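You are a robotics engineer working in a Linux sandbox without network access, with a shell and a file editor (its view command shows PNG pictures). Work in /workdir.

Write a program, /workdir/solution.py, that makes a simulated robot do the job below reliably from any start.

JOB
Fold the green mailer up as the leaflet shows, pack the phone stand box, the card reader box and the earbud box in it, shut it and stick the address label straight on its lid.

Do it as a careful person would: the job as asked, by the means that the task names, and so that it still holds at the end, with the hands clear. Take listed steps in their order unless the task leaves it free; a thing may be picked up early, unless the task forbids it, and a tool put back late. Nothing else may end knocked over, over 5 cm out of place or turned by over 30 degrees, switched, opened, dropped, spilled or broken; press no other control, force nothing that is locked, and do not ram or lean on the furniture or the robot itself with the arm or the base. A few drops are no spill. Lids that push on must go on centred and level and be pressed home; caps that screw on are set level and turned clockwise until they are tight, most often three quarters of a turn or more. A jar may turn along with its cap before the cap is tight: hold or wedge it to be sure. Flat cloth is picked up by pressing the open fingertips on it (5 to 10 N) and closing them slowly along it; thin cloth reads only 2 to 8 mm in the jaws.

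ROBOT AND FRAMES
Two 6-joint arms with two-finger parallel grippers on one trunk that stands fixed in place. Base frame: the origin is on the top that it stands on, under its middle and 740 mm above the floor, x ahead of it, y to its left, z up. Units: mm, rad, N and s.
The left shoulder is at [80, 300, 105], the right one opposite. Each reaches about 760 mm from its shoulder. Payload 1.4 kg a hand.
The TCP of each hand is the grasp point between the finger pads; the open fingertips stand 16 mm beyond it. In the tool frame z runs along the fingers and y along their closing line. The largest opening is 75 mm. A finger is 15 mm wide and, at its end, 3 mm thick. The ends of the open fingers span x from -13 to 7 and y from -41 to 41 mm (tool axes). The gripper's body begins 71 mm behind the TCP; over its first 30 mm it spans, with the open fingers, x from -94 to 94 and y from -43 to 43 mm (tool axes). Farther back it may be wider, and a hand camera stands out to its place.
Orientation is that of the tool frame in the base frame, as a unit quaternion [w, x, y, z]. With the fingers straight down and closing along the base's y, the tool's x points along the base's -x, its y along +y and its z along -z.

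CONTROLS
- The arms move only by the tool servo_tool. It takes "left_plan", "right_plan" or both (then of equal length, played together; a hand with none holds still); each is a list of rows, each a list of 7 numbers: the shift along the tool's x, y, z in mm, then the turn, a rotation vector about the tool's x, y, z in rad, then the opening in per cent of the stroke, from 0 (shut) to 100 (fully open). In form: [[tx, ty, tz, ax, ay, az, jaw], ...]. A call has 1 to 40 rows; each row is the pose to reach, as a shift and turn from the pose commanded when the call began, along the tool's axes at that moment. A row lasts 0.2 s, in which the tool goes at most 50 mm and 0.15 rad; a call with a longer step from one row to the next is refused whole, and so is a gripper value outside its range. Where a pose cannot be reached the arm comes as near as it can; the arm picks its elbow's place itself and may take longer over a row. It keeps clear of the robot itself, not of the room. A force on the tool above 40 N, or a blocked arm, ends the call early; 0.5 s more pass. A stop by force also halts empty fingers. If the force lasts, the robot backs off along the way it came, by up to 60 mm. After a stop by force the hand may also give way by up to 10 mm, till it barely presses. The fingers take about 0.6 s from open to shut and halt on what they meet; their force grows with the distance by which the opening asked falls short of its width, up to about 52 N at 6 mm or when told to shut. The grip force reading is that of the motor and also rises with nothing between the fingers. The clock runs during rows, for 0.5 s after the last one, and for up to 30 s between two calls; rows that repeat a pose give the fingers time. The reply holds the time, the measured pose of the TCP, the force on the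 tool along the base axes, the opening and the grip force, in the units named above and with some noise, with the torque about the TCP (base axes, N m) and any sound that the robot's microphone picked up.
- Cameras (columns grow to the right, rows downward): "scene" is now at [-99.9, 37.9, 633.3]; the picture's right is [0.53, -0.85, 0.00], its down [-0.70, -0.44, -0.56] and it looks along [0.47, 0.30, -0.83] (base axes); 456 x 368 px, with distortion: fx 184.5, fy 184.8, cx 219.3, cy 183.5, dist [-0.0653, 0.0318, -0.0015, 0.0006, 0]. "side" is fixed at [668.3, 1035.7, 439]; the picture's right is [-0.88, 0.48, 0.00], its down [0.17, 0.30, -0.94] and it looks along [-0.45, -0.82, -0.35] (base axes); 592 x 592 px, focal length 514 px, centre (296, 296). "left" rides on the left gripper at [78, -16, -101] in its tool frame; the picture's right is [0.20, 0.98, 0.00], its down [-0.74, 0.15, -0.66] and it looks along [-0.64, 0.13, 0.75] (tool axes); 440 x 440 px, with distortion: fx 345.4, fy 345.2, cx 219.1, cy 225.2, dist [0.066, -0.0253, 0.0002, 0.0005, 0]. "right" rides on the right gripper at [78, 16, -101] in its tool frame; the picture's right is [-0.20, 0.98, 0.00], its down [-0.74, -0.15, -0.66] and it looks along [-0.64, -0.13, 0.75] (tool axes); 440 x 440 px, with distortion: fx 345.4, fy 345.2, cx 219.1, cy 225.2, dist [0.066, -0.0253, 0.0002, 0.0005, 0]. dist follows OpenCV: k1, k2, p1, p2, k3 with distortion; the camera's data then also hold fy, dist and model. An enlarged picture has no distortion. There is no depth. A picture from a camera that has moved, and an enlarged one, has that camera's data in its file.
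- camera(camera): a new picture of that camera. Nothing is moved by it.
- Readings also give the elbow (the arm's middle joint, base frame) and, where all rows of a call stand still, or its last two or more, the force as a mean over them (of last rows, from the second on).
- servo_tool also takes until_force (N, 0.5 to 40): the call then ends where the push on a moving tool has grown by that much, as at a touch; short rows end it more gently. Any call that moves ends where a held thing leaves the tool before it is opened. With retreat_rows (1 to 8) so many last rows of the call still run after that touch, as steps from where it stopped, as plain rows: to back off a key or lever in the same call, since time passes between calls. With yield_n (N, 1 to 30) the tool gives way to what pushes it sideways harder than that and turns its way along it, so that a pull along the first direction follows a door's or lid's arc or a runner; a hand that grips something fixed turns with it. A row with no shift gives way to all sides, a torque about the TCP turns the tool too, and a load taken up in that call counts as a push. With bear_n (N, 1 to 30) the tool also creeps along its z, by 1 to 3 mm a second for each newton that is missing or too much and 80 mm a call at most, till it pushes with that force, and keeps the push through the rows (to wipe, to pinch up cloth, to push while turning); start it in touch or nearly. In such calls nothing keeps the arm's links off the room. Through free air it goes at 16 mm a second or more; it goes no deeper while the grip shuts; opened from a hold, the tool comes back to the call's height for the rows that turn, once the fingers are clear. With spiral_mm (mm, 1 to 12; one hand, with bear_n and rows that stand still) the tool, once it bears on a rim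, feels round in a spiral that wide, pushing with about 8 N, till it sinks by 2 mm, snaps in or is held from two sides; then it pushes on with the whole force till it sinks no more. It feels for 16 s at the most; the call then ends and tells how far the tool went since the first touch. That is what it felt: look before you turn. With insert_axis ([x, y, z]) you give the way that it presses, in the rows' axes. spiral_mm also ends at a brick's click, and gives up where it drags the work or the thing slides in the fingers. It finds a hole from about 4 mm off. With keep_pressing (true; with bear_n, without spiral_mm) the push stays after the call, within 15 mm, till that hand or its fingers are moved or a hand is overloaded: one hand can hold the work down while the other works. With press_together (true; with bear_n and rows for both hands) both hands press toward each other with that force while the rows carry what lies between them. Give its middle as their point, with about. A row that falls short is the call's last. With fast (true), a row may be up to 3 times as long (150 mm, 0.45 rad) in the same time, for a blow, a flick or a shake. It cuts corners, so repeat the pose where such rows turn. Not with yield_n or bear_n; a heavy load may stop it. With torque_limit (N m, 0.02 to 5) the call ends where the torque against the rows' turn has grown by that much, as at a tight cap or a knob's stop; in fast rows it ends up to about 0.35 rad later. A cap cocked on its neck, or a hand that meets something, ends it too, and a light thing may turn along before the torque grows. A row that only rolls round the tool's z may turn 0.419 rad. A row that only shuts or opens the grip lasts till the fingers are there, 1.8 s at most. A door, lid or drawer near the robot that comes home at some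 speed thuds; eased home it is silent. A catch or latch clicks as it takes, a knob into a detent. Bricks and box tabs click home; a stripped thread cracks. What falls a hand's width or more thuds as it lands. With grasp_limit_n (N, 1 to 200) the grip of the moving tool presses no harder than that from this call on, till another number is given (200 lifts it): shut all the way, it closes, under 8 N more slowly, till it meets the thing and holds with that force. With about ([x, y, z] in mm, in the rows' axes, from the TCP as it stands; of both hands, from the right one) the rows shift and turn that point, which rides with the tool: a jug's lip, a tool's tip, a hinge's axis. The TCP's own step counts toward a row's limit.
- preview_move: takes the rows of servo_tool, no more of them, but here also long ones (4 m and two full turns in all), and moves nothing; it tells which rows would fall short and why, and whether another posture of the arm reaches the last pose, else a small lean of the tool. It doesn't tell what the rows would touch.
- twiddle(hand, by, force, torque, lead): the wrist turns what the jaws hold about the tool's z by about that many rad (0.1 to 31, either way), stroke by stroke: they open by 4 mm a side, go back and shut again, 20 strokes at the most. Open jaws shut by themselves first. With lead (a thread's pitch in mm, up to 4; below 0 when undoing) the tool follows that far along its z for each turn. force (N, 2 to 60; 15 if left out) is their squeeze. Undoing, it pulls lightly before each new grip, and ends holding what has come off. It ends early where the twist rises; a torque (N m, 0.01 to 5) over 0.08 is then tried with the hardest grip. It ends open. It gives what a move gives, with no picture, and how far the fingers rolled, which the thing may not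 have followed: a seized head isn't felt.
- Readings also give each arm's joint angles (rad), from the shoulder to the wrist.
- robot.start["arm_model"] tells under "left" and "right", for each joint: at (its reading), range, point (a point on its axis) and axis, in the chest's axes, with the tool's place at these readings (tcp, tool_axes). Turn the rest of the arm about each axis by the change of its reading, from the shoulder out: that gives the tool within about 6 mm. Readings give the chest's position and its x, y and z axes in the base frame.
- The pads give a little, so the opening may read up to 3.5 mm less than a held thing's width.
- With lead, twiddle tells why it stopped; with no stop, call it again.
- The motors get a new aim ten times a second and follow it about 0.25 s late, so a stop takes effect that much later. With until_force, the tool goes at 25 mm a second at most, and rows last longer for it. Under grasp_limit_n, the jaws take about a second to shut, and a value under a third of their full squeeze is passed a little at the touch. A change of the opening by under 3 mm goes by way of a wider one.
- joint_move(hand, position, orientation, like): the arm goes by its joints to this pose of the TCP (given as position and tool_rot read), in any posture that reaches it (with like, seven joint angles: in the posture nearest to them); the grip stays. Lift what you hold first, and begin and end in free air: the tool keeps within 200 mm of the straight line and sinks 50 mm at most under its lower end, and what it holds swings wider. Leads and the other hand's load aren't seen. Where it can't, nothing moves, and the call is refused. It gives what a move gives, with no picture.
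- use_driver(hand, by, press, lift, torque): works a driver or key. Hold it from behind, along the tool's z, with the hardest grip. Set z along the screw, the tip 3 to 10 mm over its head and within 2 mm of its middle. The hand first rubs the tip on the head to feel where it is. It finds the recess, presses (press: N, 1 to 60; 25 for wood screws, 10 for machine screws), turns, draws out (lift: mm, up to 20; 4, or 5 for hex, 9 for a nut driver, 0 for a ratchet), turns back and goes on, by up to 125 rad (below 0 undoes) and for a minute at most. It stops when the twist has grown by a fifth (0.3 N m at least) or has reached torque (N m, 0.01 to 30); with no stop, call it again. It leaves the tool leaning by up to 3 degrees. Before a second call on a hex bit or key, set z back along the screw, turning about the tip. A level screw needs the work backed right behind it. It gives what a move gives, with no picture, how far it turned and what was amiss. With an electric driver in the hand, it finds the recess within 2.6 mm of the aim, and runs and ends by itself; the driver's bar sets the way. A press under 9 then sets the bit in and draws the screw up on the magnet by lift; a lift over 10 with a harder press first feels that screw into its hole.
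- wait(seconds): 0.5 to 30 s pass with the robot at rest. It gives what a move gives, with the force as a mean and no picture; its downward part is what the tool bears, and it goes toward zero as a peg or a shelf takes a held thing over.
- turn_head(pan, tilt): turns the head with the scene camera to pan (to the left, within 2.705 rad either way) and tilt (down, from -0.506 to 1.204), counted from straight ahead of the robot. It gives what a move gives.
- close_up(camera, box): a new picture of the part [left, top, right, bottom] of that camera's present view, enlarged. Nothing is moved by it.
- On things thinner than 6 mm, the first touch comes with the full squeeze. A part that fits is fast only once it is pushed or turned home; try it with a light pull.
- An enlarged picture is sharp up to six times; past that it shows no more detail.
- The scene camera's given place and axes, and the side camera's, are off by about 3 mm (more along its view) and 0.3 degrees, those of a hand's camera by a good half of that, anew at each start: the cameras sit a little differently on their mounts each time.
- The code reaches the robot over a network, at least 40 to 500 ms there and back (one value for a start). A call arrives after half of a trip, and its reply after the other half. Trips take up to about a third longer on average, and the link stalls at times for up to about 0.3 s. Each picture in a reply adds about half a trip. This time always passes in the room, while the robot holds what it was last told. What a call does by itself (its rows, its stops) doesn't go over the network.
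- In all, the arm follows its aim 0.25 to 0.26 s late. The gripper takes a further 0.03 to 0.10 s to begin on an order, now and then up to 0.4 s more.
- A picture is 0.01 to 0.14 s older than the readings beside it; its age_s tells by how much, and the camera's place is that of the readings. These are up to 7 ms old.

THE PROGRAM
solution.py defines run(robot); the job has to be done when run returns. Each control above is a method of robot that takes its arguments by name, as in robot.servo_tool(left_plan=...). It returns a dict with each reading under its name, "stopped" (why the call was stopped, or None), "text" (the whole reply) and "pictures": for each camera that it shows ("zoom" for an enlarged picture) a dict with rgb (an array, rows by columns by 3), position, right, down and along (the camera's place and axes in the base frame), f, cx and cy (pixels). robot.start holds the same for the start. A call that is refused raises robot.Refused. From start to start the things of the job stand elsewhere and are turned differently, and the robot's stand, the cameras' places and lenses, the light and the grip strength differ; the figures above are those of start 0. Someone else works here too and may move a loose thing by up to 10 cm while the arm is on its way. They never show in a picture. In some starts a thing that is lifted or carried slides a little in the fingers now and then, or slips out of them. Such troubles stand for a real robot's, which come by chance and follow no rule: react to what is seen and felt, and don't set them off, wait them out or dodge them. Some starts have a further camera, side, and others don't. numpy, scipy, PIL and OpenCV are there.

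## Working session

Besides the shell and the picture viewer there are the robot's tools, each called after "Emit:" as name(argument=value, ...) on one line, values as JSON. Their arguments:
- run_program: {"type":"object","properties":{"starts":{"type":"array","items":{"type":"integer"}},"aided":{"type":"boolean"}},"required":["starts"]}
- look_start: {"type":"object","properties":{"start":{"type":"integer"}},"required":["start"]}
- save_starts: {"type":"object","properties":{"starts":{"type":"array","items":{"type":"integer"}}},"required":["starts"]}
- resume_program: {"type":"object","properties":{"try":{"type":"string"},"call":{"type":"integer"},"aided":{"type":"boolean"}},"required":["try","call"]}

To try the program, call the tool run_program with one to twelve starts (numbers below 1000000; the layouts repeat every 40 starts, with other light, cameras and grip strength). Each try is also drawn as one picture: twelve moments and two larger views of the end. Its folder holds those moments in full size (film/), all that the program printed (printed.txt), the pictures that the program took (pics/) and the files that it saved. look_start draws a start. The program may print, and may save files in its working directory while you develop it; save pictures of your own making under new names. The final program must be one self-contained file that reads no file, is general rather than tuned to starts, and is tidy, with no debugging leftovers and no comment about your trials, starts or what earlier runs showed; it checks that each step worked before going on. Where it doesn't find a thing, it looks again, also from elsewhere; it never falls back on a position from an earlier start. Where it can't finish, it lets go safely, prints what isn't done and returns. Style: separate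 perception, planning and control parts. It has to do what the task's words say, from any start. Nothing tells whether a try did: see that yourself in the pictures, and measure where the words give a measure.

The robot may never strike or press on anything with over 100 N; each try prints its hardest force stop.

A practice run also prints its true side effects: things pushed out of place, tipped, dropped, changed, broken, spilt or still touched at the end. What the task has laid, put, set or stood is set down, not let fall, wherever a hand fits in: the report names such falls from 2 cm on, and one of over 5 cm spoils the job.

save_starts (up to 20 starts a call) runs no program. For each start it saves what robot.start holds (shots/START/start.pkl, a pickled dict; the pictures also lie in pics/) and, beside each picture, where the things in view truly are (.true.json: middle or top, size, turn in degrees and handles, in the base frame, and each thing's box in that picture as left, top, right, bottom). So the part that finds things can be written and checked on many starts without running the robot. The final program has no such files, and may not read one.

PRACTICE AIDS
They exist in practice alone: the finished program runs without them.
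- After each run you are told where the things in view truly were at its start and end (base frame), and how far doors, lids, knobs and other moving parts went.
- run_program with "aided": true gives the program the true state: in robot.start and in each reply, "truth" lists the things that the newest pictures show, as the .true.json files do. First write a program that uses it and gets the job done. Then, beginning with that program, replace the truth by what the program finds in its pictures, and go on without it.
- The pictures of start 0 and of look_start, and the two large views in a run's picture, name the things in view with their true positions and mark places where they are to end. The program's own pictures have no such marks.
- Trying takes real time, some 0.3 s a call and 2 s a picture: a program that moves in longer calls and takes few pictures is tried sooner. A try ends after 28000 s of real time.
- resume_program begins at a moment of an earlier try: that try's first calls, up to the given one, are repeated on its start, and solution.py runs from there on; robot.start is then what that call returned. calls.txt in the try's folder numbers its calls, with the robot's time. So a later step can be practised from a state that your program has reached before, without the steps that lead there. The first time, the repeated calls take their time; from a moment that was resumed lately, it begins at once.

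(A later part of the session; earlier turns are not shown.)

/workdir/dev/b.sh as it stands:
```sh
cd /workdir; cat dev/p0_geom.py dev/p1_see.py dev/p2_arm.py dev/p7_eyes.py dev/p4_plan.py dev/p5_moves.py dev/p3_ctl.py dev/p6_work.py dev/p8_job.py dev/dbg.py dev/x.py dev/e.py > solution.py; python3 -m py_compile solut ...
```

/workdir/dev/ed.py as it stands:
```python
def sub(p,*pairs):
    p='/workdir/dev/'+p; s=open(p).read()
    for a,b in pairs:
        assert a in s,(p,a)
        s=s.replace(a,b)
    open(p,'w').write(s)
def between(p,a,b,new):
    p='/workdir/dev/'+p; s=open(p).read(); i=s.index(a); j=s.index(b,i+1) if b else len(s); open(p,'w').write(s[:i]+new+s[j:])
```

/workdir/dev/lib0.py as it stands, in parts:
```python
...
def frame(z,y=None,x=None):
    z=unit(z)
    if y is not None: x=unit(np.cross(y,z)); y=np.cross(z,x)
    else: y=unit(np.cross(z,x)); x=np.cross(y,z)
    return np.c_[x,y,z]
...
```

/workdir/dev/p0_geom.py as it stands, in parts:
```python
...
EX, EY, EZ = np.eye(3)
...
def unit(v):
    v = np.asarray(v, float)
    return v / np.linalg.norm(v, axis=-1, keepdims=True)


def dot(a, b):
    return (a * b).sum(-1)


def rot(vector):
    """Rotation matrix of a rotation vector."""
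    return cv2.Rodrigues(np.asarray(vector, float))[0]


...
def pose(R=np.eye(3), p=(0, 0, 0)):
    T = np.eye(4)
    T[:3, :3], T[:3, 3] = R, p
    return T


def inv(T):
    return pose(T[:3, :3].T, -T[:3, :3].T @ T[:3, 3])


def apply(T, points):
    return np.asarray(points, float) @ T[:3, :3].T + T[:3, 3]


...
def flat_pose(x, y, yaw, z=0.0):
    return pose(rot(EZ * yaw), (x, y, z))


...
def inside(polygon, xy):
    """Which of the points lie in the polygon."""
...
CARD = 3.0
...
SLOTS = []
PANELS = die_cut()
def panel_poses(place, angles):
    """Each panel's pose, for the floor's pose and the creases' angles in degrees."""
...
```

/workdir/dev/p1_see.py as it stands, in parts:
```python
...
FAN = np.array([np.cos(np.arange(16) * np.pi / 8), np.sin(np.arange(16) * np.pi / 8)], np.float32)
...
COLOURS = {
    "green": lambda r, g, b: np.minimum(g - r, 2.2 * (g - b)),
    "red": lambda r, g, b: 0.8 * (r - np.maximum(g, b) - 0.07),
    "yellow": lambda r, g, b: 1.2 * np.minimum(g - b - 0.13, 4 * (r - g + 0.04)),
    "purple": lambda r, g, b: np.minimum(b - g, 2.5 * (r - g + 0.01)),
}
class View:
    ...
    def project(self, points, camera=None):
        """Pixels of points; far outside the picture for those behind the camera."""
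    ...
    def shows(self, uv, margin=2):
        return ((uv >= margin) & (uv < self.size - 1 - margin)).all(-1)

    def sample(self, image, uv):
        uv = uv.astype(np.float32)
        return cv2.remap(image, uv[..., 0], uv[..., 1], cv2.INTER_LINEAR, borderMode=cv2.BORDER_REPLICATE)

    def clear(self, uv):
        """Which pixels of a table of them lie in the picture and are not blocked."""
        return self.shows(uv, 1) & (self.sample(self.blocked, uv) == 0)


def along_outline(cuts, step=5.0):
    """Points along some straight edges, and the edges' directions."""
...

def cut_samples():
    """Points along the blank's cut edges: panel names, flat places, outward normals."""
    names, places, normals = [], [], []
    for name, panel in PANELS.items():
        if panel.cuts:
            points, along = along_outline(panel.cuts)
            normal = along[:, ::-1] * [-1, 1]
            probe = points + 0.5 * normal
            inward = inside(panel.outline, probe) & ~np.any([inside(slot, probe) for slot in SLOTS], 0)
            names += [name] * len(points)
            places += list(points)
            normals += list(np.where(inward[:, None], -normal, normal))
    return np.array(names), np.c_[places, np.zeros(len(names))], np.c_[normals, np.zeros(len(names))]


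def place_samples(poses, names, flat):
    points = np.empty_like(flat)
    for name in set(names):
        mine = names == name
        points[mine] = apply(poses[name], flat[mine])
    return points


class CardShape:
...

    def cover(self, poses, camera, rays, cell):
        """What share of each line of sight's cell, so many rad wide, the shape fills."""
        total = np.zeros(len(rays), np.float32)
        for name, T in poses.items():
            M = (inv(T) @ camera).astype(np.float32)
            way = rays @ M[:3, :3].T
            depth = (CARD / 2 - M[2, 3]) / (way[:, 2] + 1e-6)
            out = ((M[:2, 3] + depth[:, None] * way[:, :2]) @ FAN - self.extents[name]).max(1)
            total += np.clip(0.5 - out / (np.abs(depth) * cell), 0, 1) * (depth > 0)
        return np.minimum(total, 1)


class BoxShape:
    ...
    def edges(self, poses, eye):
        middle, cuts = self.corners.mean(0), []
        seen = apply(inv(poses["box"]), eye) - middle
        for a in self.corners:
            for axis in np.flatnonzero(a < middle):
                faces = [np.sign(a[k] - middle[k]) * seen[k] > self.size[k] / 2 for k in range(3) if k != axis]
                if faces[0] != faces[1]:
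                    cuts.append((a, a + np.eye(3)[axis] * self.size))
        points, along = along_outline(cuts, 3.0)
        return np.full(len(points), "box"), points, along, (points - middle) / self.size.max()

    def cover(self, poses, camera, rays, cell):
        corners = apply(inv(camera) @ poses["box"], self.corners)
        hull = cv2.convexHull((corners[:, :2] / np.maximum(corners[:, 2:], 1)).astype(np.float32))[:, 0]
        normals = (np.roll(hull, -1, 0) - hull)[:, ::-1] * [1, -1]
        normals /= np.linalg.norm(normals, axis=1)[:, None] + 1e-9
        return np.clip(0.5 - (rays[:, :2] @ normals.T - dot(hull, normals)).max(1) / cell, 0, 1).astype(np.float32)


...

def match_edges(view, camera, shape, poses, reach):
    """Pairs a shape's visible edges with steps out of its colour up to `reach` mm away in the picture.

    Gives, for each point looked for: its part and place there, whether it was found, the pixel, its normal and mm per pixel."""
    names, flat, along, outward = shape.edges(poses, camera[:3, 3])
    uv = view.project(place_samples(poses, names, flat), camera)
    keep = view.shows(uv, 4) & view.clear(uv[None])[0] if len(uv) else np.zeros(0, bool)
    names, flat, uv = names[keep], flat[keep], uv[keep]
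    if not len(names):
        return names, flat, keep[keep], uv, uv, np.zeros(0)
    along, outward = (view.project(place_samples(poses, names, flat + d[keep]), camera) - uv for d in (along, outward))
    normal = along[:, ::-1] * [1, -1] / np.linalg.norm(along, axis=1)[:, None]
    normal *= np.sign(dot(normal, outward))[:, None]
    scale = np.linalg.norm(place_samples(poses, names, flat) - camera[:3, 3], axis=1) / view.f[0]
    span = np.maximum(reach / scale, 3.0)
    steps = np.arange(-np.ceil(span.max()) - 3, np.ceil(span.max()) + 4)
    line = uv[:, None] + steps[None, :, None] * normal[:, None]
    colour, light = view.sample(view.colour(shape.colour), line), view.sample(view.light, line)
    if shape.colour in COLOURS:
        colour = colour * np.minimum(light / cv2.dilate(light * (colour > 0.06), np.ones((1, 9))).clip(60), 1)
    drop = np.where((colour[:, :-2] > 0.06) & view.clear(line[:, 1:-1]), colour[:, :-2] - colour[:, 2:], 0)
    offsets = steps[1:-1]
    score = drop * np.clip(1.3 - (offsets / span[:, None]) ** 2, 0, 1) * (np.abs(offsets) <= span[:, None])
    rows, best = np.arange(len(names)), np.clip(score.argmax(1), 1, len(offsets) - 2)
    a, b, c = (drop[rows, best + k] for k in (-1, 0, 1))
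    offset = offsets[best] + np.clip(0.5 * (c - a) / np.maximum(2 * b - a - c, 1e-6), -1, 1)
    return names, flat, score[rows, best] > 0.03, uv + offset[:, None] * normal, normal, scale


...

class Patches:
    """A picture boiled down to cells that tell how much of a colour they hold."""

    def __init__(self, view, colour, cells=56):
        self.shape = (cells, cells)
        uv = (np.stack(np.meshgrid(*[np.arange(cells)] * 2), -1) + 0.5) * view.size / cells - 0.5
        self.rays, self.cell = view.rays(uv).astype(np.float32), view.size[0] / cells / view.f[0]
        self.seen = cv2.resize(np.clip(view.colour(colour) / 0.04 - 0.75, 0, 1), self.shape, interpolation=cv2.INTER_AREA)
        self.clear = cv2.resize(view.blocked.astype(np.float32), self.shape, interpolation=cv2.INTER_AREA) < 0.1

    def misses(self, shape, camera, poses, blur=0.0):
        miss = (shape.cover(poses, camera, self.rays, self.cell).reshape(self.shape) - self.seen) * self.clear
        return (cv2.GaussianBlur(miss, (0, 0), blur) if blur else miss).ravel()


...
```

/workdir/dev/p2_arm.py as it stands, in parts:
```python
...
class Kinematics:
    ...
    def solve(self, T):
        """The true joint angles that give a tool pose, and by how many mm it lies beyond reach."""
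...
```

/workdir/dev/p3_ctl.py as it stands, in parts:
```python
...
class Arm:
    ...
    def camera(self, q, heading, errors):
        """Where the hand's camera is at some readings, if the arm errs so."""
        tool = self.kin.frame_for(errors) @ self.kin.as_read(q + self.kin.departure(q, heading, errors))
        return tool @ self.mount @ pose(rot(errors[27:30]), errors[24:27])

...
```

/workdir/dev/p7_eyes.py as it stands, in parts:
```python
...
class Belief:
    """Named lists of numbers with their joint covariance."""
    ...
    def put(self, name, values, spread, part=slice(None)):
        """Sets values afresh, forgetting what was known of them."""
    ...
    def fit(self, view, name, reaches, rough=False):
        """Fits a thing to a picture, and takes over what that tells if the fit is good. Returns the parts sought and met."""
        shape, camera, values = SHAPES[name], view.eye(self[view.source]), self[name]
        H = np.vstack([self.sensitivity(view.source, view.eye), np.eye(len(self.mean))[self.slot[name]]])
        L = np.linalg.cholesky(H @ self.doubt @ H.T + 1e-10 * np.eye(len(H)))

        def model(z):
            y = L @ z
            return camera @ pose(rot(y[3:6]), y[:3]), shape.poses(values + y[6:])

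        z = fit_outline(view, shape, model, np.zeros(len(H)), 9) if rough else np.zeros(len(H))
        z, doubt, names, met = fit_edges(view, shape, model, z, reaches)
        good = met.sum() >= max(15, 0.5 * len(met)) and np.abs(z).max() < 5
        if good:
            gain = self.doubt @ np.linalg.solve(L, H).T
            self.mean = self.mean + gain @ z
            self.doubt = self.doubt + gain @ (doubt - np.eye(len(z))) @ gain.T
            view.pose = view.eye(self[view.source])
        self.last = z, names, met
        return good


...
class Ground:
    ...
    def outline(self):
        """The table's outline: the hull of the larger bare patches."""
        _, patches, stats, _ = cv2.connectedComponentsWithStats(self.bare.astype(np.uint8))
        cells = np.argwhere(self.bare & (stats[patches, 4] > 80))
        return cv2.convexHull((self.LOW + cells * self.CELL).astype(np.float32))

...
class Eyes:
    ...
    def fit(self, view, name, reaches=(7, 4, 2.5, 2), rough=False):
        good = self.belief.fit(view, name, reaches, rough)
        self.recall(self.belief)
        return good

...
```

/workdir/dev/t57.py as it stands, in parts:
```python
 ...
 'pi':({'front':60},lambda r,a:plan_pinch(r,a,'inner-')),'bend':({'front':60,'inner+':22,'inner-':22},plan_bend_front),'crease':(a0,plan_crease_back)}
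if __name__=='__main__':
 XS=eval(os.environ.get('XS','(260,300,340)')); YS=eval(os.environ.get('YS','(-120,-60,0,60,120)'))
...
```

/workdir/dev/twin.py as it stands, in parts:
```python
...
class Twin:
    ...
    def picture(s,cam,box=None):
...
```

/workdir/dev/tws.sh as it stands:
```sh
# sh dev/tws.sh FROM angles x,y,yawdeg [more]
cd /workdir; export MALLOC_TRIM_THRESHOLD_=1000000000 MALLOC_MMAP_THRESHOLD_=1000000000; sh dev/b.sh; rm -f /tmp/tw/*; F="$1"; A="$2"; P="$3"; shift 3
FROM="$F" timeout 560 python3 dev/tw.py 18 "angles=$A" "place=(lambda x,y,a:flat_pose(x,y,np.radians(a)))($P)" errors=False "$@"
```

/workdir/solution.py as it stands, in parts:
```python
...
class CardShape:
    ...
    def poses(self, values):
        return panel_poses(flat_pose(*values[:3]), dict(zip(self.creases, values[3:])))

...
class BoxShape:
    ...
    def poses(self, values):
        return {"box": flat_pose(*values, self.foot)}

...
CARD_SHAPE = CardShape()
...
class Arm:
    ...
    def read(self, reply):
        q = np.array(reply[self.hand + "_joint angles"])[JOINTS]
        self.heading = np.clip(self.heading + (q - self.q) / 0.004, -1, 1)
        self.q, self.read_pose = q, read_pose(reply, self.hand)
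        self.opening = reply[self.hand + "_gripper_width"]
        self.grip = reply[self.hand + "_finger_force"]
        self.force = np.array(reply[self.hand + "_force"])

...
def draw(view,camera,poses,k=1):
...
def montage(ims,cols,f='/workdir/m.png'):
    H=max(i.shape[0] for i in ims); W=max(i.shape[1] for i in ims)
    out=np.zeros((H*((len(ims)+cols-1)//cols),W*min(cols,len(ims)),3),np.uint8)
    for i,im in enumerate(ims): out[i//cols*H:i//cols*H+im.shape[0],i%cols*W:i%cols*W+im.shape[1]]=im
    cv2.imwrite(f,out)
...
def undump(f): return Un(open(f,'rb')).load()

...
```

```bash
cd /workdir; cat dev/tw.py | head -40; (sh dev/tws.sh roll- "{'front':80,'back':76,'front ear+':80,'back ear+':80,'front ear-':80,'back ear-':80,'outer+':55,'outer-':55,'inner+':23,'inner-':23}" 310,0,0 items=False > /tmp/tw.out 2>&1 &) ; cat dev/dbg.py; cat dev/mont.py; ls runs/058_start25/*.pkl | wc -l; ls runs/058_start*/v*.pkl | wc -l; grep DONE runs/058_start25/log.txt | cut -c1-150
```

```text
# python3 dev/tw.py START [k=v ...] : runs solution.py on the twin
import sys; sys.path.insert(0,'/workdir/dev')
from twin import *
kw={a.split('=')[0]:eval(a.split('=',1)[1]) for a in sys.argv[2:]}; filming=kw.pop('film',None)
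t0=time.time(); r=Twin(int(sys.argv[1]),**kw); r.filming=filming; os.makedirs('/tmp/tw',exist_ok=True); os.chdir('/tmp/tw')
g={'__name__':'solution'}; exec(compile(open('/workdir/solution.py').read(),'solution.py','exec'),g); g['CAL23']={h:list(r.kin[h].errors) for h in HANDS}; g['TW']=r
try: g['run'](r)
finally:
    print('sim %.0fs real %.0fs calls %d peak %.0fN hits %s'%(r.d.time,time.time()-t0,r.calls,r.peak,r.hits))
    if r.film: r.save()
import pickle, json, glob, time
np.set_printoptions(precision=2, suppress=True, linewidth=200)
def draw(view,camera,poses,k=1):
    im=(255*(view.rgb[:,:,::-1]/255.)**0.7).astype(np.uint8).copy()
    if k!=1: im=cv2.resize(im,None,fx=k,fy=k,interpolation=cv2.INTER_CUBIC)
    for n,T in poses.items():
        z=CARD if apply(inv(T),camera[:3,3])[2]>1.5 else 0
        for a,b in PANELS[n].cuts:
            P=np.linspace([*a,z],[*b,z],max(2,int(np.linalg.norm(a-b)/2))); P=apply(T,P)
            hid=CARD_SHAPE.hides(poses,camera[:3,3],P,np.array([n]*len(P)))
            for (u,v),hd in zip((view.project(P,camera)+0.5)*k-0.5,hid):
                if not hd and 0<=u<im.shape[1]-1 and 0<=v<im.shape[0]-1: im[int(round(v)),int(round(u))]=(0,0,255)
    return im
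def true_place(truth):
    T={t['name'].replace('green mailer ',''):t for t in truth}; m=T['green mailer']
    ref={'front wall':(HALF_X,0),'back wall':(-HALF_X,0),'left outer wall':(0,-HALF_Y),'right outer wall':(0,HALF_Y)}
    A=[(0,0)];B=[m['centre'][:2]]
    for k,v in ref.items():
        if k in T: A.append(v);B.append(T[k]['pivot'][:2])
    y0=np.radians(m['yaw']-90); A=np.array(A,float);B=np.array(B,float)
    if len(A)>2:
        a=A-A.mean(0);b=B-B.mean(0); y=np.arctan2((a[:,0]*b[:,1]-a[:,1]*b[:,0]).sum(),(a*b).sum()); y0+=np.clip(wrap(y-y0),-.009,.009)
    R=rot(EZ*y0); t=B.mean(0)-R[:2,:2]@A.mean(0); return pose(R,[*t,0])
def montage(ims,cols,f='/workdir/m.png'):
    H=max(i.shape[0] for i in ims); W=max(i.shape[1] for i in ims)
    out=np.zeros((H*((len(ims)+cols-1)//cols),W*min(cols,len(ims)),3),np.uint8)
    for i,im in enumerate(ims): out[i//cols*H:i//cols*H+im.shape[0],i%cols*W:i%cols*W+im.shape[1]]=im
    cv2.imwrite(f,out)
class Pk(pickle.Pickler):
    def persistent_id(s,o): return o.__name__ if isinstance(o,type) and globals().get(o.__name__) is o and o.__module__==Pk.__module__ else None
class Un(pickle.Unpickler):
    def persistent_load(s,n): return globals()[n]
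def dump(o,f):
    with open(f,'wb') as h: Pk(h).dump(o)
def undump(f): return Un(open(f,'rb')).load()
import sys,cv2,numpy as np,glob
# usage: mont.py cols size files...
cols=int(sys.argv[1]); S=int(sys.argv[2]); fs=sys.argv[3:]
ims=[]
for f in fs:
    im=cv2.imread(f); h,w=im.shape[:2]; k=S/max(h,w)
    im=cv2.resize(im,(int(w*k),int(h*k)),interpolation=cv2.INTER_AREA if k<1 else cv2.INTER_CUBIC)
    cv2.putText(im,f.split('/')[-1][:-4],(3,14),0,0.5,(0,255,255),1); ims.append(im)
H=max(i.shape[0] for i in ims); W=max(i.shape[1] for i in ims)
out=np.zeros((H*((len(ims)+cols-1)//cols),W*min(cols,len(ims)),3),np.uint8)
for i,im in enumerate(ims): out[i//cols*H:i//cols*H+im.shape[0],i%cols*W:i%cols*W+im.shape[1]]=im
cv2.imwrite('/workdir/m.png',out)
91
160
DONE survey call 38 t=72 [312. 293.] -35 
DONE park phon call 59 t=118 [312. 293.] -35 
DONE park card call 75 t=144 [312. 293.] -35 
DONE park earb call 91 t=178 [311. 293.] -35 
DONE pf call 118 t=235 [308. 293.] -34 front=63
DONE slide call 133 t=265 [351.  22.] -21 front=70
DONE pi- call 181 t=333 [350.  24.] -21 front=70 inner-=22
DONE pi+ call 200 t=364 [350.  23.] -21 front=69 inner+=23 inner-=22
DONE bend call 215 t=408 [348.  25.] -22 front=90 fe+=-25 inner+=23 fe-=-25 inner-=22
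DONE crease call 234 t=470 [353.  27.] -23 front=90 back=44 fe+=-25 inner+=23 fe-=-25 inner-=22
DONE back call 263 t=560 [362.  26.] -26 front=90 back=84 fe+=-25 inner+=23 fe-=-25 be-=-7 inner-=22
DONE front ear- call 288 t=628 [362.  26.] -26 front=84 back=84 fe+=-25 be+=-7 inner+=23 fe-=87 be-=-7 inner-=22
DONE back ear- call 322 t=700 [309.  -1.] 0 front=90 back=77 fe+=-25 be+=-7 inner+=23 fe-=87 be-=89 inner-=21
DONE front ear+ call 348 t=758 [317.   1.] -5 front=78 back=77 fe+=59 be+=-7 inner+=23 fe-=86 be-=89 inner-=21
DONE back ear+ call 369 t=801 [317.   1.] -5 front=78 back=73 fe+=59 be+=87 inner+=23 fe-=86 be-=89 inner-=21
DONE curl- call 397 t=848 [317.   0.] -5 front=74 back=68 fe+=59 be+=87 inner+=23 fe-=87 be-=89 outer-=55 top-=4 inner-=23
DONE curl+ call 423 t=898 [318.   0.] -5 front=74 back=68 fe+=78 be+=87 outer+=55 inner+=26 fe-=87 be-=89 outer-=55 top-=4 inner-=23
DONE turn- call 501 t=990 [291.  70.] -30 front=90 back=69 fe+=87 be+=87 outer+=57 inner+=25 fe-=87 be-=89 outer-=51 top-=4 inner-=23
```

```bash
cd /workdir; head -20 dev/lib2.py; cat > dev/t60.py <<'E'
# view logged tracker views with truth overlay
import sys; sys.path.insert(0,'/workdir/dev')
exec(open('/workdir/dev/l.py').read()) if False else None
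g=globals(); exec(compile(open('/workdir/solution.py').read(),'solution.py','exec'),g)
def load(f):
    v,prior,spread,post,ta,ok,truth=undump(f)
    v.smooth=cv2.GaussianBlur(v.rgb.astype(np.float32),(0,0),0.8); v.shares=v.smooth/v.light[...,None]
    return v,prior,spread,post,ta,ok,truth
if __name__=='__main__':
    ims=[]
    for k in sys.argv[2:]:
        v,prior,spread,post,ta,ok,truth=load('/workdir/runs/%s/v%03d.pkl'%(sys.argv[1],int(k)))
        im=draw(v,v.pose,CARD_SHAPE.poses(post)); im=cv2.resize(im,(440,440)); cv2.putText(im,'%s %s %s'%(k,v.source,ok),(3,14),0,.5,(0,255,255),1); ims.append(im)
    montage(ims,4)
E
python3 dev/t60.py 058_start25 40 41 44 45 50 51 56 57 62 63 70 71
```

```text
import sys,os; os.environ['OPENBLAS_NUM_THREADS']='1'; sys.path.insert(0,'/workdir/dev')
for _f in ('p0_geom','p1_see','p2_arm','p4_plan','p5_moves','p3_ctl','p7_eyes','p6_work','p8_job','dbg','x'): exec(compile(open(f'/workdir/dev/{_f}.py').read(),_f,'exec'))
def things(s):
    T={}
    for f in glob.glob(f'/workdir/shots/{s%40}/pics/*.true.json'):
        for t in json.load(open(f))['things']: T[t['name'].replace('green mailer ','')]=t
    return T
def mailer(T):
    m=T['green mailer']; y=np.radians(m['yaw']); c=np.array(m['centre'][:2]); best=None
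    for k in range(4):
        M=flat_pose(*c,y+k*np.pi/2); e=0
        for n,p in PANELS.items():
            if n in TN and TN[n] in T: e+=np.linalg.norm(apply(M,[*p.outline.mean(0),0])[:2]-T[TN[n]]['centre'][:2])
        if 'inside' in T: e+=np.linalg.norm(apply(M,[-4,0,0])[:2]-T['inside']['top'][:2])
        if best is None or e<best[0]: best=e,M
    return best[1]
class FR:
    def __init__(s,n): s.start=pickle.load(open(f'/workdir/shots/{n}/start.pkl','rb'))
ST=pickle.load(open('/workdir/shots/23/start.pkl','rb'))
KINS={h:Kinematics(ST['arm_model'][h],np.array(ST['chest position'])) for h in HANDS}
```

View /workdir/m.png

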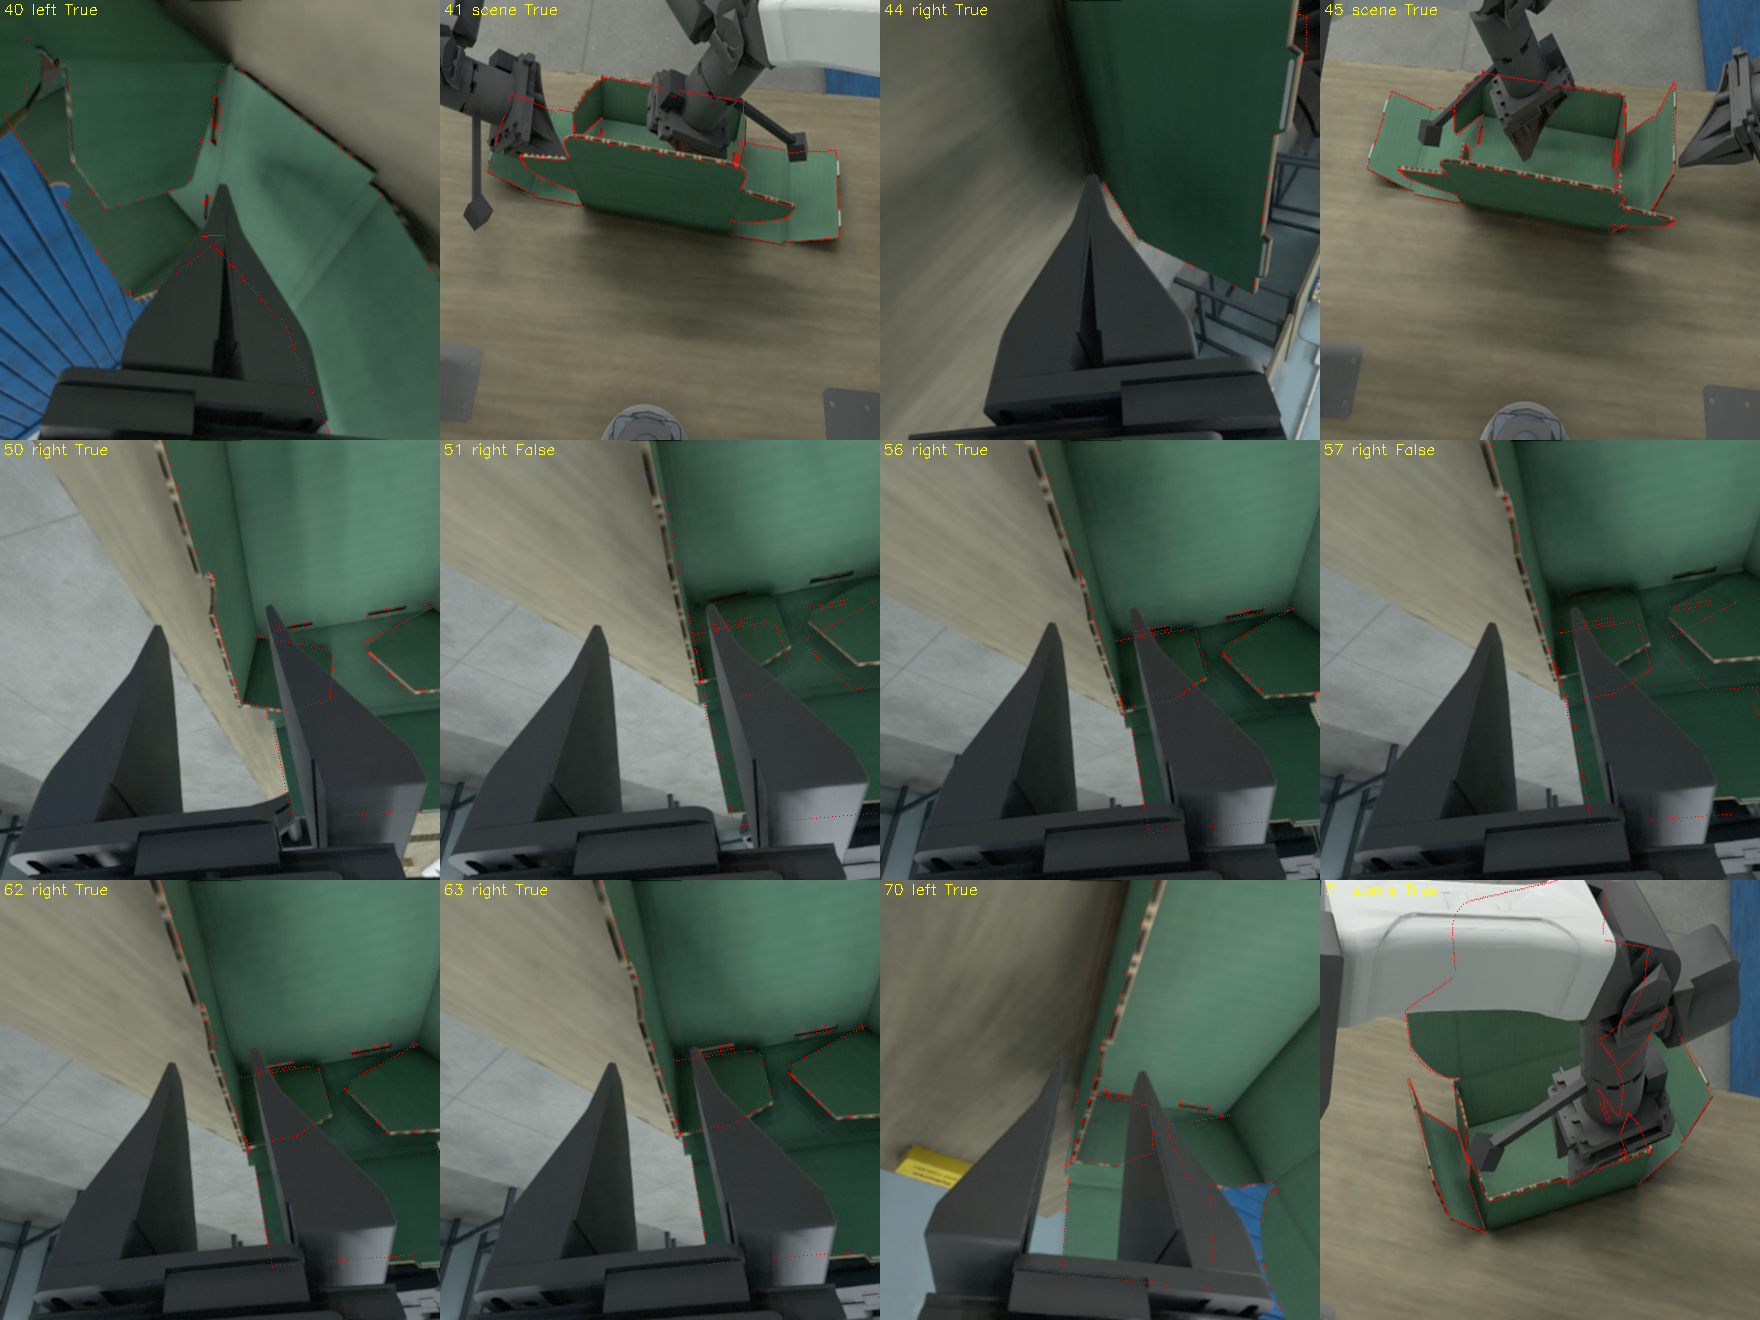

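```bash
cd /workdir; cp dev/p1_see.py dev/p1_v2.py; cp dev/p7_eyes.py dev/p7_v1.py; cat > dev/e1.py <<'E'
from ed import *
between('p1_see.py','def cut_samples():','def place_samples','''def edge_samples():
    """Points along the blank's cut edges and creases: panel names, flat places, outward normals, and which lie on creases."""
    names, places, normals, creased = [], [], [], []
    for name, panel in PANELS.items():
        for edges, crease in ((panel.cuts, False), ([panel.outline[[-1, 0]]] * bool(panel.parent), True)):
            if edges:
                points, along = along_outline(edges)
                normal = along[:, ::-1] * [-1, 1]
                probe = points + 0.5 * normal
                inward = inside(panel.outline, probe) & ~np.any([inside(slot, probe) for slot in SLOTS], 0)
                names += [name] * len(points)
                places += list(points)
                normals += list(np.where(inward[:, None], -normal, normal))
                creased += [crease] * len(points)
    return np.array(names), np.c_[places, np.full(len(names), CARD / 2)], np.c_[normals, np.zeros(len(names))], np.array(creased)


''')
between('p1_see.py','def place_samples','    def cover(self, poses, camera, rays, cell):\n        """What','''def place_samples(poses, parts, flat):
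    """Points given in the frames of some parts, by the parts' numbers, in the base frame."""
    T = np.array(list(poses.values()))[parts]
    return np.einsum("nij,nj->ni", T[:, :3, :3], flat) + T[:, :3, 3]


class CardShape:
    """How the mailer looks. Its values are x, y, yaw and the creases' angles in degrees."""

    colour = "green"
    creases = [name for name in PANELS if name != "floor"]
    names, places, normals, creased = edge_samples()
    parts = np.array([list(PANELS).index(name) for name in names])
    parents = np.array([list(PANELS).index(PANELS[name].parent or name) for name in names])
    extents = {name: (panel.outline @ FAN).max(0).astype(np.float32) for name, panel in PANELS.items()}

    def poses(self, values):
        return panel_poses(flat_pose(*values[:3]), dict(zip(self.creases, values[3:])))

    def hides(self, poses, eye, points, owners):
        """Which points are hidden from the eye by a panel other than their own."""
        hidden = np.zeros(len(points), bool)
        for part, (name, T) in enumerate(poses.items()):
            back = inv(T)
            e, p = apply(back, eye) - EZ * CARD / 2, apply(back, points) - EZ * CARD / 2
            crossing = np.flatnonzero((e[2] * p[:, 2] < 0) & (np.abs(p[:, 2]) > 0.5) & (owners != part) & ~hidden)
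            t = (e[2] / (e[2] - p[crossing, 2]))[:, None]
            xy = (e + t * (p[crossing] - e))[:, :2]
            near = (xy @ FAN <= self.extents[name]).all(1)
            hidden[crossing[near]] = inside(PANELS[name].outline, xy[near])
        return hidden

    def edges(self, poses, eye):
        """The points at which an eye sees the green end: their part, their place in it, the way along and the way out.

        That is so at a cut face, and where a cut or a crease has no card behind it."""
        T = np.array(list(poses.values()))
        R, along = T[self.parts, :3, :3], np.cross(self.normals, EZ)
        to_eye = unit(np.einsum("nji,nj->ni", R, eye - place_samples(poses, self.parts, self.places)))
        onward = np.einsum("nji,njk,nk->ni", R, T[self.parents, :3, :3], self.normals)
        out = unit(np.cross(along, to_eye))
        out *= np.sign(dot(out, self.normals))[:, None]
        flat = self.places + np.where(self.creased[:, None], 1.1 * out, np.outer(np.sign(to_eye[:, 2]), EZ)) * CARD / 2
        keep = np.flatnonzero(np.where(self.creased, dot(out, onward) < -0.05, np.abs(to_eye[:, 2]) > 0.12))
        keep = keep[~self.hides(poses, eye, place_samples(poses, self.parts[keep], flat[keep]), self.parts[keep])]
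        beyond = place_samples(poses, self.parts[keep], (flat + 2.5 * out - 500 * to_eye)[keep])
        beyond = eye + unit(place_samples(poses, self.parts[keep], (flat + 2.5 * out)[keep]) - eye) * 2000
        faced = ~self.creased[keep] & (dot(to_eye, self.normals)[keep] > 0.25)
        keep = keep[faced | ~self.hides(poses, eye, beyond, self.parts[keep])]
        return self.parts[keep], flat[keep], along[keep], out[keep]

''')
sub('p1_see.py',('        beyond = place_samples(poses, self.parts[keep], (flat + 2.5 * out - 500 * to_eye)[keep])\n',''),
 ('np.full(len(points), "box")','np.zeros(len(points), int)'))
between('p1_see.py','def match_edges','class Patches','''class Edges:
    """Those points of a shape's edges that a picture should show, each with the line across its edge."""

    def __init__(self, view, shape, camera, poses):
        self.view, self.colour = view, shape.colour
        parts, flat, along, outward = shape.edges(poses, camera[:3, 3])
        points = place_samples(poses, parts, flat)
        uv = view.project(points, camera)
        keep = np.flatnonzero(view.shows(uv, 4))
        keep = keep[view.clear(uv[None, keep])[0]] if len(keep) else keep
        self.parts, self.flat, self.uv = parts[keep], flat[keep], uv[keep]
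        along, outward = (view.project(place_samples(poses, self.parts, self.flat + d[keep]), camera) - self.uv for d in (along, outward))
        self.normal = unit(along[:, ::-1] * [1, -1])
        self.normal *= np.sign(dot(self.normal, outward))[:, None]
        self.scale = np.linalg.norm(points[keep] - camera[:3, 3], axis=1) / view.f[0]

    def slopes(self, model, z):
        """By how many mm each point moves across its edge with each of the numbers z; model(z) gives the camera and the poses."""
        moved = [self.view.project(place_samples(poses, self.parts, self.flat), camera) for camera, poses in map(model, z + 0.01 * np.eye(len(z)))]
        return (dot(np.array(moved) - self.uv, self.normal) * self.scale / 0.01).T

    def steps(self, reach, count=1):
        """The best few steps out of the shape's colour within some mm of each point: how many mm out they lie, and which there are."""
        span = np.maximum(reach / self.scale, 3.0)[:, None]
        pixels = np.arange(-np.ceil(span.max()) - 3, np.ceil(span.max()) + 4)
        line = self.uv[:, None] + pixels[None, :, None] * self.normal[:, None]
        colour, light = self.view.sample(self.view.colour(self.colour), line), self.view.sample(self.view.light, line)
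        if self.colour in COLOURS:
            colour = colour * np.minimum(light / cv2.dilate(light * (colour > 0.06), np.ones((1, 9))).clip(60), 1)
        drop = np.where((colour[:, :-2] > 0.06) & self.view.clear(line[:, 1:-1]), colour[:, :-2] - colour[:, 2:], 0)
        a, b, c, pixels = drop[:, :-2], drop[:, 1:-1], drop[:, 2:], pixels[2:-2]
        score = b * (b == cv2.dilate(drop, np.ones((1, 5)))[:, 1:-1]) * (1.3 - (pixels / span) ** 2) * (np.abs(pixels) <= span)
        at = np.arange(len(score))[:, None], np.argsort(-score, 1)[:, :count]
        offset = pixels[at[1]] + np.clip(0.5 * (c[at] - a[at]) / np.maximum(2 * b[at] - a[at] - c[at], 1e-6), -1, 1)
        return offset * self.scale[:, None], score[at] > 0.03

    def met(self, reach):
        return self.steps(reach)[1][:, 0] if len(self.uv) else np.zeros(0, bool)


def search_edges(view, shape, model, z, count=250):
    """Finds the numbers z, each of spread 1 about zero, at which most of a shape's edges lie on steps in the picture.

    Many guesses take up the points one by one, each pairing a point with one of its steps or with none; the likelier live on."""
    edges, rng = Edges(view, shape, *model(z)), np.random.default_rng(0)
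    if len(edges.uv) < 8:
        return z
    J = edges.slopes(model, z)
    offsets, found = edges.steps(np.clip(3 * np.linalg.norm(J, axis=1), 3, 40), 4)
    offsets, noise = offsets + (J @ z)[:, None], np.maximum(1.0, edges.scale) ** 2
    guesses, doubts = np.zeros((count, len(z))), np.tile(np.eye(len(z), dtype=np.float32), (count, 1, 1))
    for i in rng.permutation(np.flatnonzero(found.any(1)))[:140]:
        lean = doubts @ J[i]
        spread = lean @ J[i] + noise[i]
        misses = offsets[i] - (guesses @ J[i])[:, None]
        odds = np.cumsum(np.c_[np.ones(count), 9 * found[i] * np.exp(-misses ** 2 / 2 / spread[:, None]) / np.sqrt(spread)[:, None]])
        who, which = np.divmod(np.searchsorted(odds, (np.arange(count) + rng.random()) * odds[-1] / count), 5)
        gain = lean[who] * ((which > 0) / spread[who])[:, None]
        guesses = guesses[who] + gain * misses[who, which - 1][:, None]
        doubts = doubts[who] - np.float32(gain)[:, :, None] * np.float32(lean[who])[:, None]
    misses = np.where(found, offsets - (guesses @ J.T)[..., None], 99)
    return guesses[np.argmax(np.exp(-(misses ** 2).min(2) / 2 / noise).sum(1) - (guesses ** 2).sum(1) / 2)]


def fit_edges(view, shape, model, z, reaches):
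    """Fits the numbers z to the nearest steps. Returns z, its covariance, the parts of the points looked for and which were met."""
    for reach in reaches:
        edges = Edges(view, shape, *model(z))
        if edges.met(reach).sum() < 8:
            return z, np.eye(len(z)), edges.parts, np.zeros(len(edges.parts), bool)
        offsets, found = (each[:, 0] for each in edges.steps(reach))
        J, step = edges.slopes(model, z), np.zeros(len(z))
        for width in (reach, reach / 2, reach / 4, reach / 4):
            weight = found / (1 + ((J @ step - offsets) / width) ** 2) ** 2 / 4
            H = J.T @ (J * weight[:, None]) + np.eye(len(z))
            step = np.linalg.solve(H, J.T @ (weight * offsets) - z)
        z = z + step
    return z, np.linalg.inv(H), edges.parts, found & (np.abs(J @ step - offsets) < np.maximum(1.0, edges.scale))


''')
sub('p7_eyes.py',('''        z, doubt, names, met = fit_edges(view, shape, model, z, reaches)
''','''        if shape is CARD_SHAPE:
            z = search_edges(view, shape, model, search_edges(view, shape, model, z))
            reaches = (3, 2.5, 2)
        z, doubt, names, met = fit_edges(view, shape, model, z, reaches)
'''))
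sub('dbg.py',("np.array([n]*len(P))","np.array([list(PANELS).index(n)]*len(P))"))
E
cd dev; python3 e1.py; cd ..; cat > dev/t61.py <<'E'
# offline tracker test with disturbed priors
from lib2 import *
def load(f):
    v,prior,spread,post,ta,ok,truth=undump(f)
    v.smooth=cv2.GaussianBlur(v.rgb.astype(np.float32),(0,0),0.8); v.shares=v.smooth/v.light[...,None]
    return v,prior,spread,post,ta,ok,truth
def setup(f,rng,sa=7,slip=4):
    v,prior,spread,post,ta,ok,truth=load(f); B=Belief(); given=v.pose
    cs=np.array([1,1,2,.002,.002,.002]) if v.source=='scene' else np.array([1.5,1.5,1.5,.012,.012,.012])
    B.put(v.source,cs*rng.normal(size=6)*.7,cs); v.eye=lambda e:given@pose(rot(e[3:]),e[:3])
    true=post.copy()
    for n,a in ta.items(): true[3+CARD_SHAPE.creases.index(n)]=a
    s=np.r_[slip,slip,slip/120,np.where(np.abs(true[3:])>8,sa,1.0)]
    B.put('mailer',true+s*rng.normal(size=len(s)),s); return v,B,true,ta,ok
if __name__=='__main__':
    rng=np.random.default_rng(int(sys.argv[2])); n=g=bad=0; ims=[]; T=0
    for f in sorted(glob.glob('/workdir/runs/'+sys.argv[1]+'/v*.pkl')):
        v,B,true,ta,ok0=setup(f,rng); t=time.time(); p0=B['mailer'].copy(); ok=B.fit(v,'mailer',(7,4,2.5,2)); T+=time.time()-t; z,names,met=B.last
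        e=B['mailer']-true; s=B.spread('mailer')
        w=['%s %.0f(%.0f>%.0f s%.1f)'%(c,true[3+i],p0[3+i]-true[3+i],e[3+i],s[3+i]) for i,c in enumerate(CARD_SHAPE.creases) if c in ta and abs(e[3+i])>3+3*s[3+i]]
        n+=1; g+=ok; bad+=bool(w) and ok
        if not ok or w or np.abs(e[:2]).max()>4.5:
            print(f[-16:-4],v.source,ok0,ok,'%d/%d'%(met.sum(),len(met)),np.round(e[:2]),'%.1f'%np.degrees(e[2]),*w)
            im=cv2.resize(draw(v,v.pose,CARD_SHAPE.poses(B['mailer'])),(400,400)); cv2.putText(im,f[-12:-4]+str(ok),(3,14),0,.5,(0,255,255),1); ims.append(im)
    print(n,'good',g,'bad',bad,'%.2fs'%(T/n)); montage(ims[:12],4)
E
export MALLOC_TRIM_THRESHOLD_=1000000000 MALLOC_MMAP_THRESHOLD_=1000000000; python3 dev/t61.py '058_start2[15]' 0; cat /tmp/tw.out; grep -v '^  ' /tmp/tw/log.txt | cut -c1-200
```

```text
start21/v010 right True True 40/54 [-5.  2.] 2.1
start21/v011 scene True True 270/328 [-0. -1.] -0.1 front 74(16>8 s1.0)
start21/v017 scene True True 319/403 [-1.  2.] -0.0 front ear+ -24(-21>-22 s5.1)
start25/v007 right True True 28/29 [1. 5.] 0.6
start25/v008 right True True 28/43 [-6. -1.] 3.0
start25/v019 scene True True 292/386 [-3. -1.] -0.1 front ear+ -25(-11>-14 s3.1)
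start25/v021 right True False 43/122 [1. 2.] 1.9
start25/v024 left True False 20/46 [-2. -2.] 1.8
start25/v025 left True False 24/55 [-3.  6.] -0.4
start25/v030 right True True 72/102 [-0.  5.] -0.2
start25/v031 right True True 51/101 [-8.  5.] -3.5
start25/v036 right True False 14/18 [ 1. -0.] -0.4
start25/v039 right True True 28/45 [ 5. -3.] 0.3
start25/v040 left True True 54/87 [-0.  4.] 0.6 front 78(17>14 s3.3)
start25/v041 scene True True 100/145 [-0. -0.] 0.2 back 73(17>16 s0.8)
start25/v044 right True True 27/49 [-6.  0.] -1.3
start25/v045 scene True False 57/190 [7. 4.] -5.6
start25/v046 right False False 22/52 [3. 1.] -2.1
start25/v049 scene False False 24/174 [10. -0.] -0.8
start25/v051 right False False 21/51 [-4. -3.] 1.3
start25/v053 right True False 22/96 [-2.  1.] -3.9
start25/v054 right False False 28/77 [ 7. -1.] -0.2
start25/v055 scene True False 79/201 [-3.  1.] -3.6
start25/v057 right False False 26/63 [-6. -0.] -1.5
start25/v058 scene True True 124/207 [1. 2.] -0.5 back ear+ 87(14>15 s3.9)
start25/v059 right True False 42/85 [-0.  0.] -0.7
start25/v060 right False False 21/50 [-1. -3.] 1.3
start25/v061 scene True False 129/302 [-2.  1.] 1.2
start25/v065 scene True True 118/227 [6. 3.] 1.2
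start25/v066 right True False 33/82 [1. 0.] 2.5
start25/v067 right True False 36/100 [-3.  5.] -1.3
start25/v068 scene True False 130/310 [ 1. -3.] -2.6
start25/v073 left True True 39/55 [-5. -2.] 1.3
97 good 79 bad 6 0.38s
Trouble('the tuck flap was not gripped')
sim 250s real 54s calls 112 peak 32N hits {('left motor', 'tuck'): 0.4, ('right rail', 'lid'): 6.2}
PLAN left 0.1 b-90 d78 -> b-90 d78 
PLAN left 1.3 b135 d45 -> b180 d60 hold [24. 20.]b-131 d64
DONE roll- call 40 t=61 [278.  -2.] 140 front=85 back=87 fe+=85 be+=85 outer+=57 inner+=23 fe-=90 be-=90 outer-=90 top-=79 inner-=100
PLAN left 0.1 b90 d78 -> b90 d78 
PLAN right 0.8 b-135 d45 -> b180 d60 hold [ -0. -19.]b90 d51
DONE roll+ call 74 t=111 [279.   1.] -140 front=89 back=87 fe+=90 be+=90 outer+=90 top+=80 inner+=100 fe-=90 be-=90 outer-=90 top-=80 inner-=100
PLAN left 0.1 b90 d78 -> b90 d78 
PLAN right 1.3 b-94 d25 -> b-94 d25 hold [ 20. -19.]b65 d64
DONE wing+ call 105 t=166 [280.  95.] -150 front=89 back=87 lid=-2 fe+=90 be+=90 outer+=90 top+=80 inner+=100 wing+=94 fe-=90 be-=90 outer-=90 top-=80 inner-=100
PLAN left 1.7 b72 d38 -> b126 d38 hold [-1. 20.]b-164 d64
DONE wing- call 128 t=212 [279.  94.] -150 front=89 back=87 lid=-4 fe+=90 be+=90 outer+=90 top+=80 inner+=100 wing+=94 fe-=90 be-=90 outer-=90 top-=80 inner-=100 wing-=96
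PLAN left 0.1 b90 d78 -> b90 d78 
PLAN right 0.3 b-89 d10 -> b-99 d3 
crease_lid: the tuck flap was not gripped
Traceback (most recent call last):
solution.Trouble: the tuck flap was not gripped
```

```bash
cd /workdir; tail -12 /tmp/tw/log.txt | cut -c1-200; cat > dev/t62.py <<'E'
from t61 import *
ims=[]
for k in sys.argv[2:]:
    v,B,true,ta,ok0=setup('/workdir/runs/%s/v%03d.pkl'%(sys.argv[1],int(k)),np.random.default_rng(0),0.01,0.01)
    E=Edges(v,CARD_SHAPE,v.pose,CARD_SHAPE.poses(true)); m=E.met(2.5); K=620/v.size[0]
    im=cv2.resize((255*(v.rgb[:,:,::-1]/255.)**0.7).astype(np.uint8),None,fx=K,fy=K,interpolation=cv2.INTER_CUBIC)
    b=cv2.resize(v.blocked,im.shape[1::-1])>0; im[b]=im[b]//2+[60,0,0]
    for u,mm in zip((E.uv+.5)*K-.5,m): cv2.circle(im,tuple(np.round(u).astype(int)),2,(0,255,255) if mm else (0,0,255),-1)
    cv2.putText(im,'%s %d/%d'%(k,m.sum(),len(m)),(3,14),0,.5,(0,255,255),1); ims.append(im)
montage(ims,3)
E
python3 dev/t62.py 058_start25 21 45 49 53 61 66
```

```text
   see right False 0/8 err [0 0] 0.2
  astride [-83  70 221] e [0 0 0] f0 l0.0 w44.0 g0 [1 3 1] M[0 0] y-0 t0 
crease_lid: the tuck flap was not gripped
Traceback (most recent call last):
  File "solution.py", line 2450, in attempt
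    return step(*args)
  File "solution.py", line 2601, in crease_lid
    self.bend_tuck(plan)
    ~~~~~~~~~~~~~~^^^^^^
  File "solution.py", line 2360, in bend_tuck
    raise Trouble("the tuck flap was not gripped")
solution.Trouble: the tuck flap was not gripped
```

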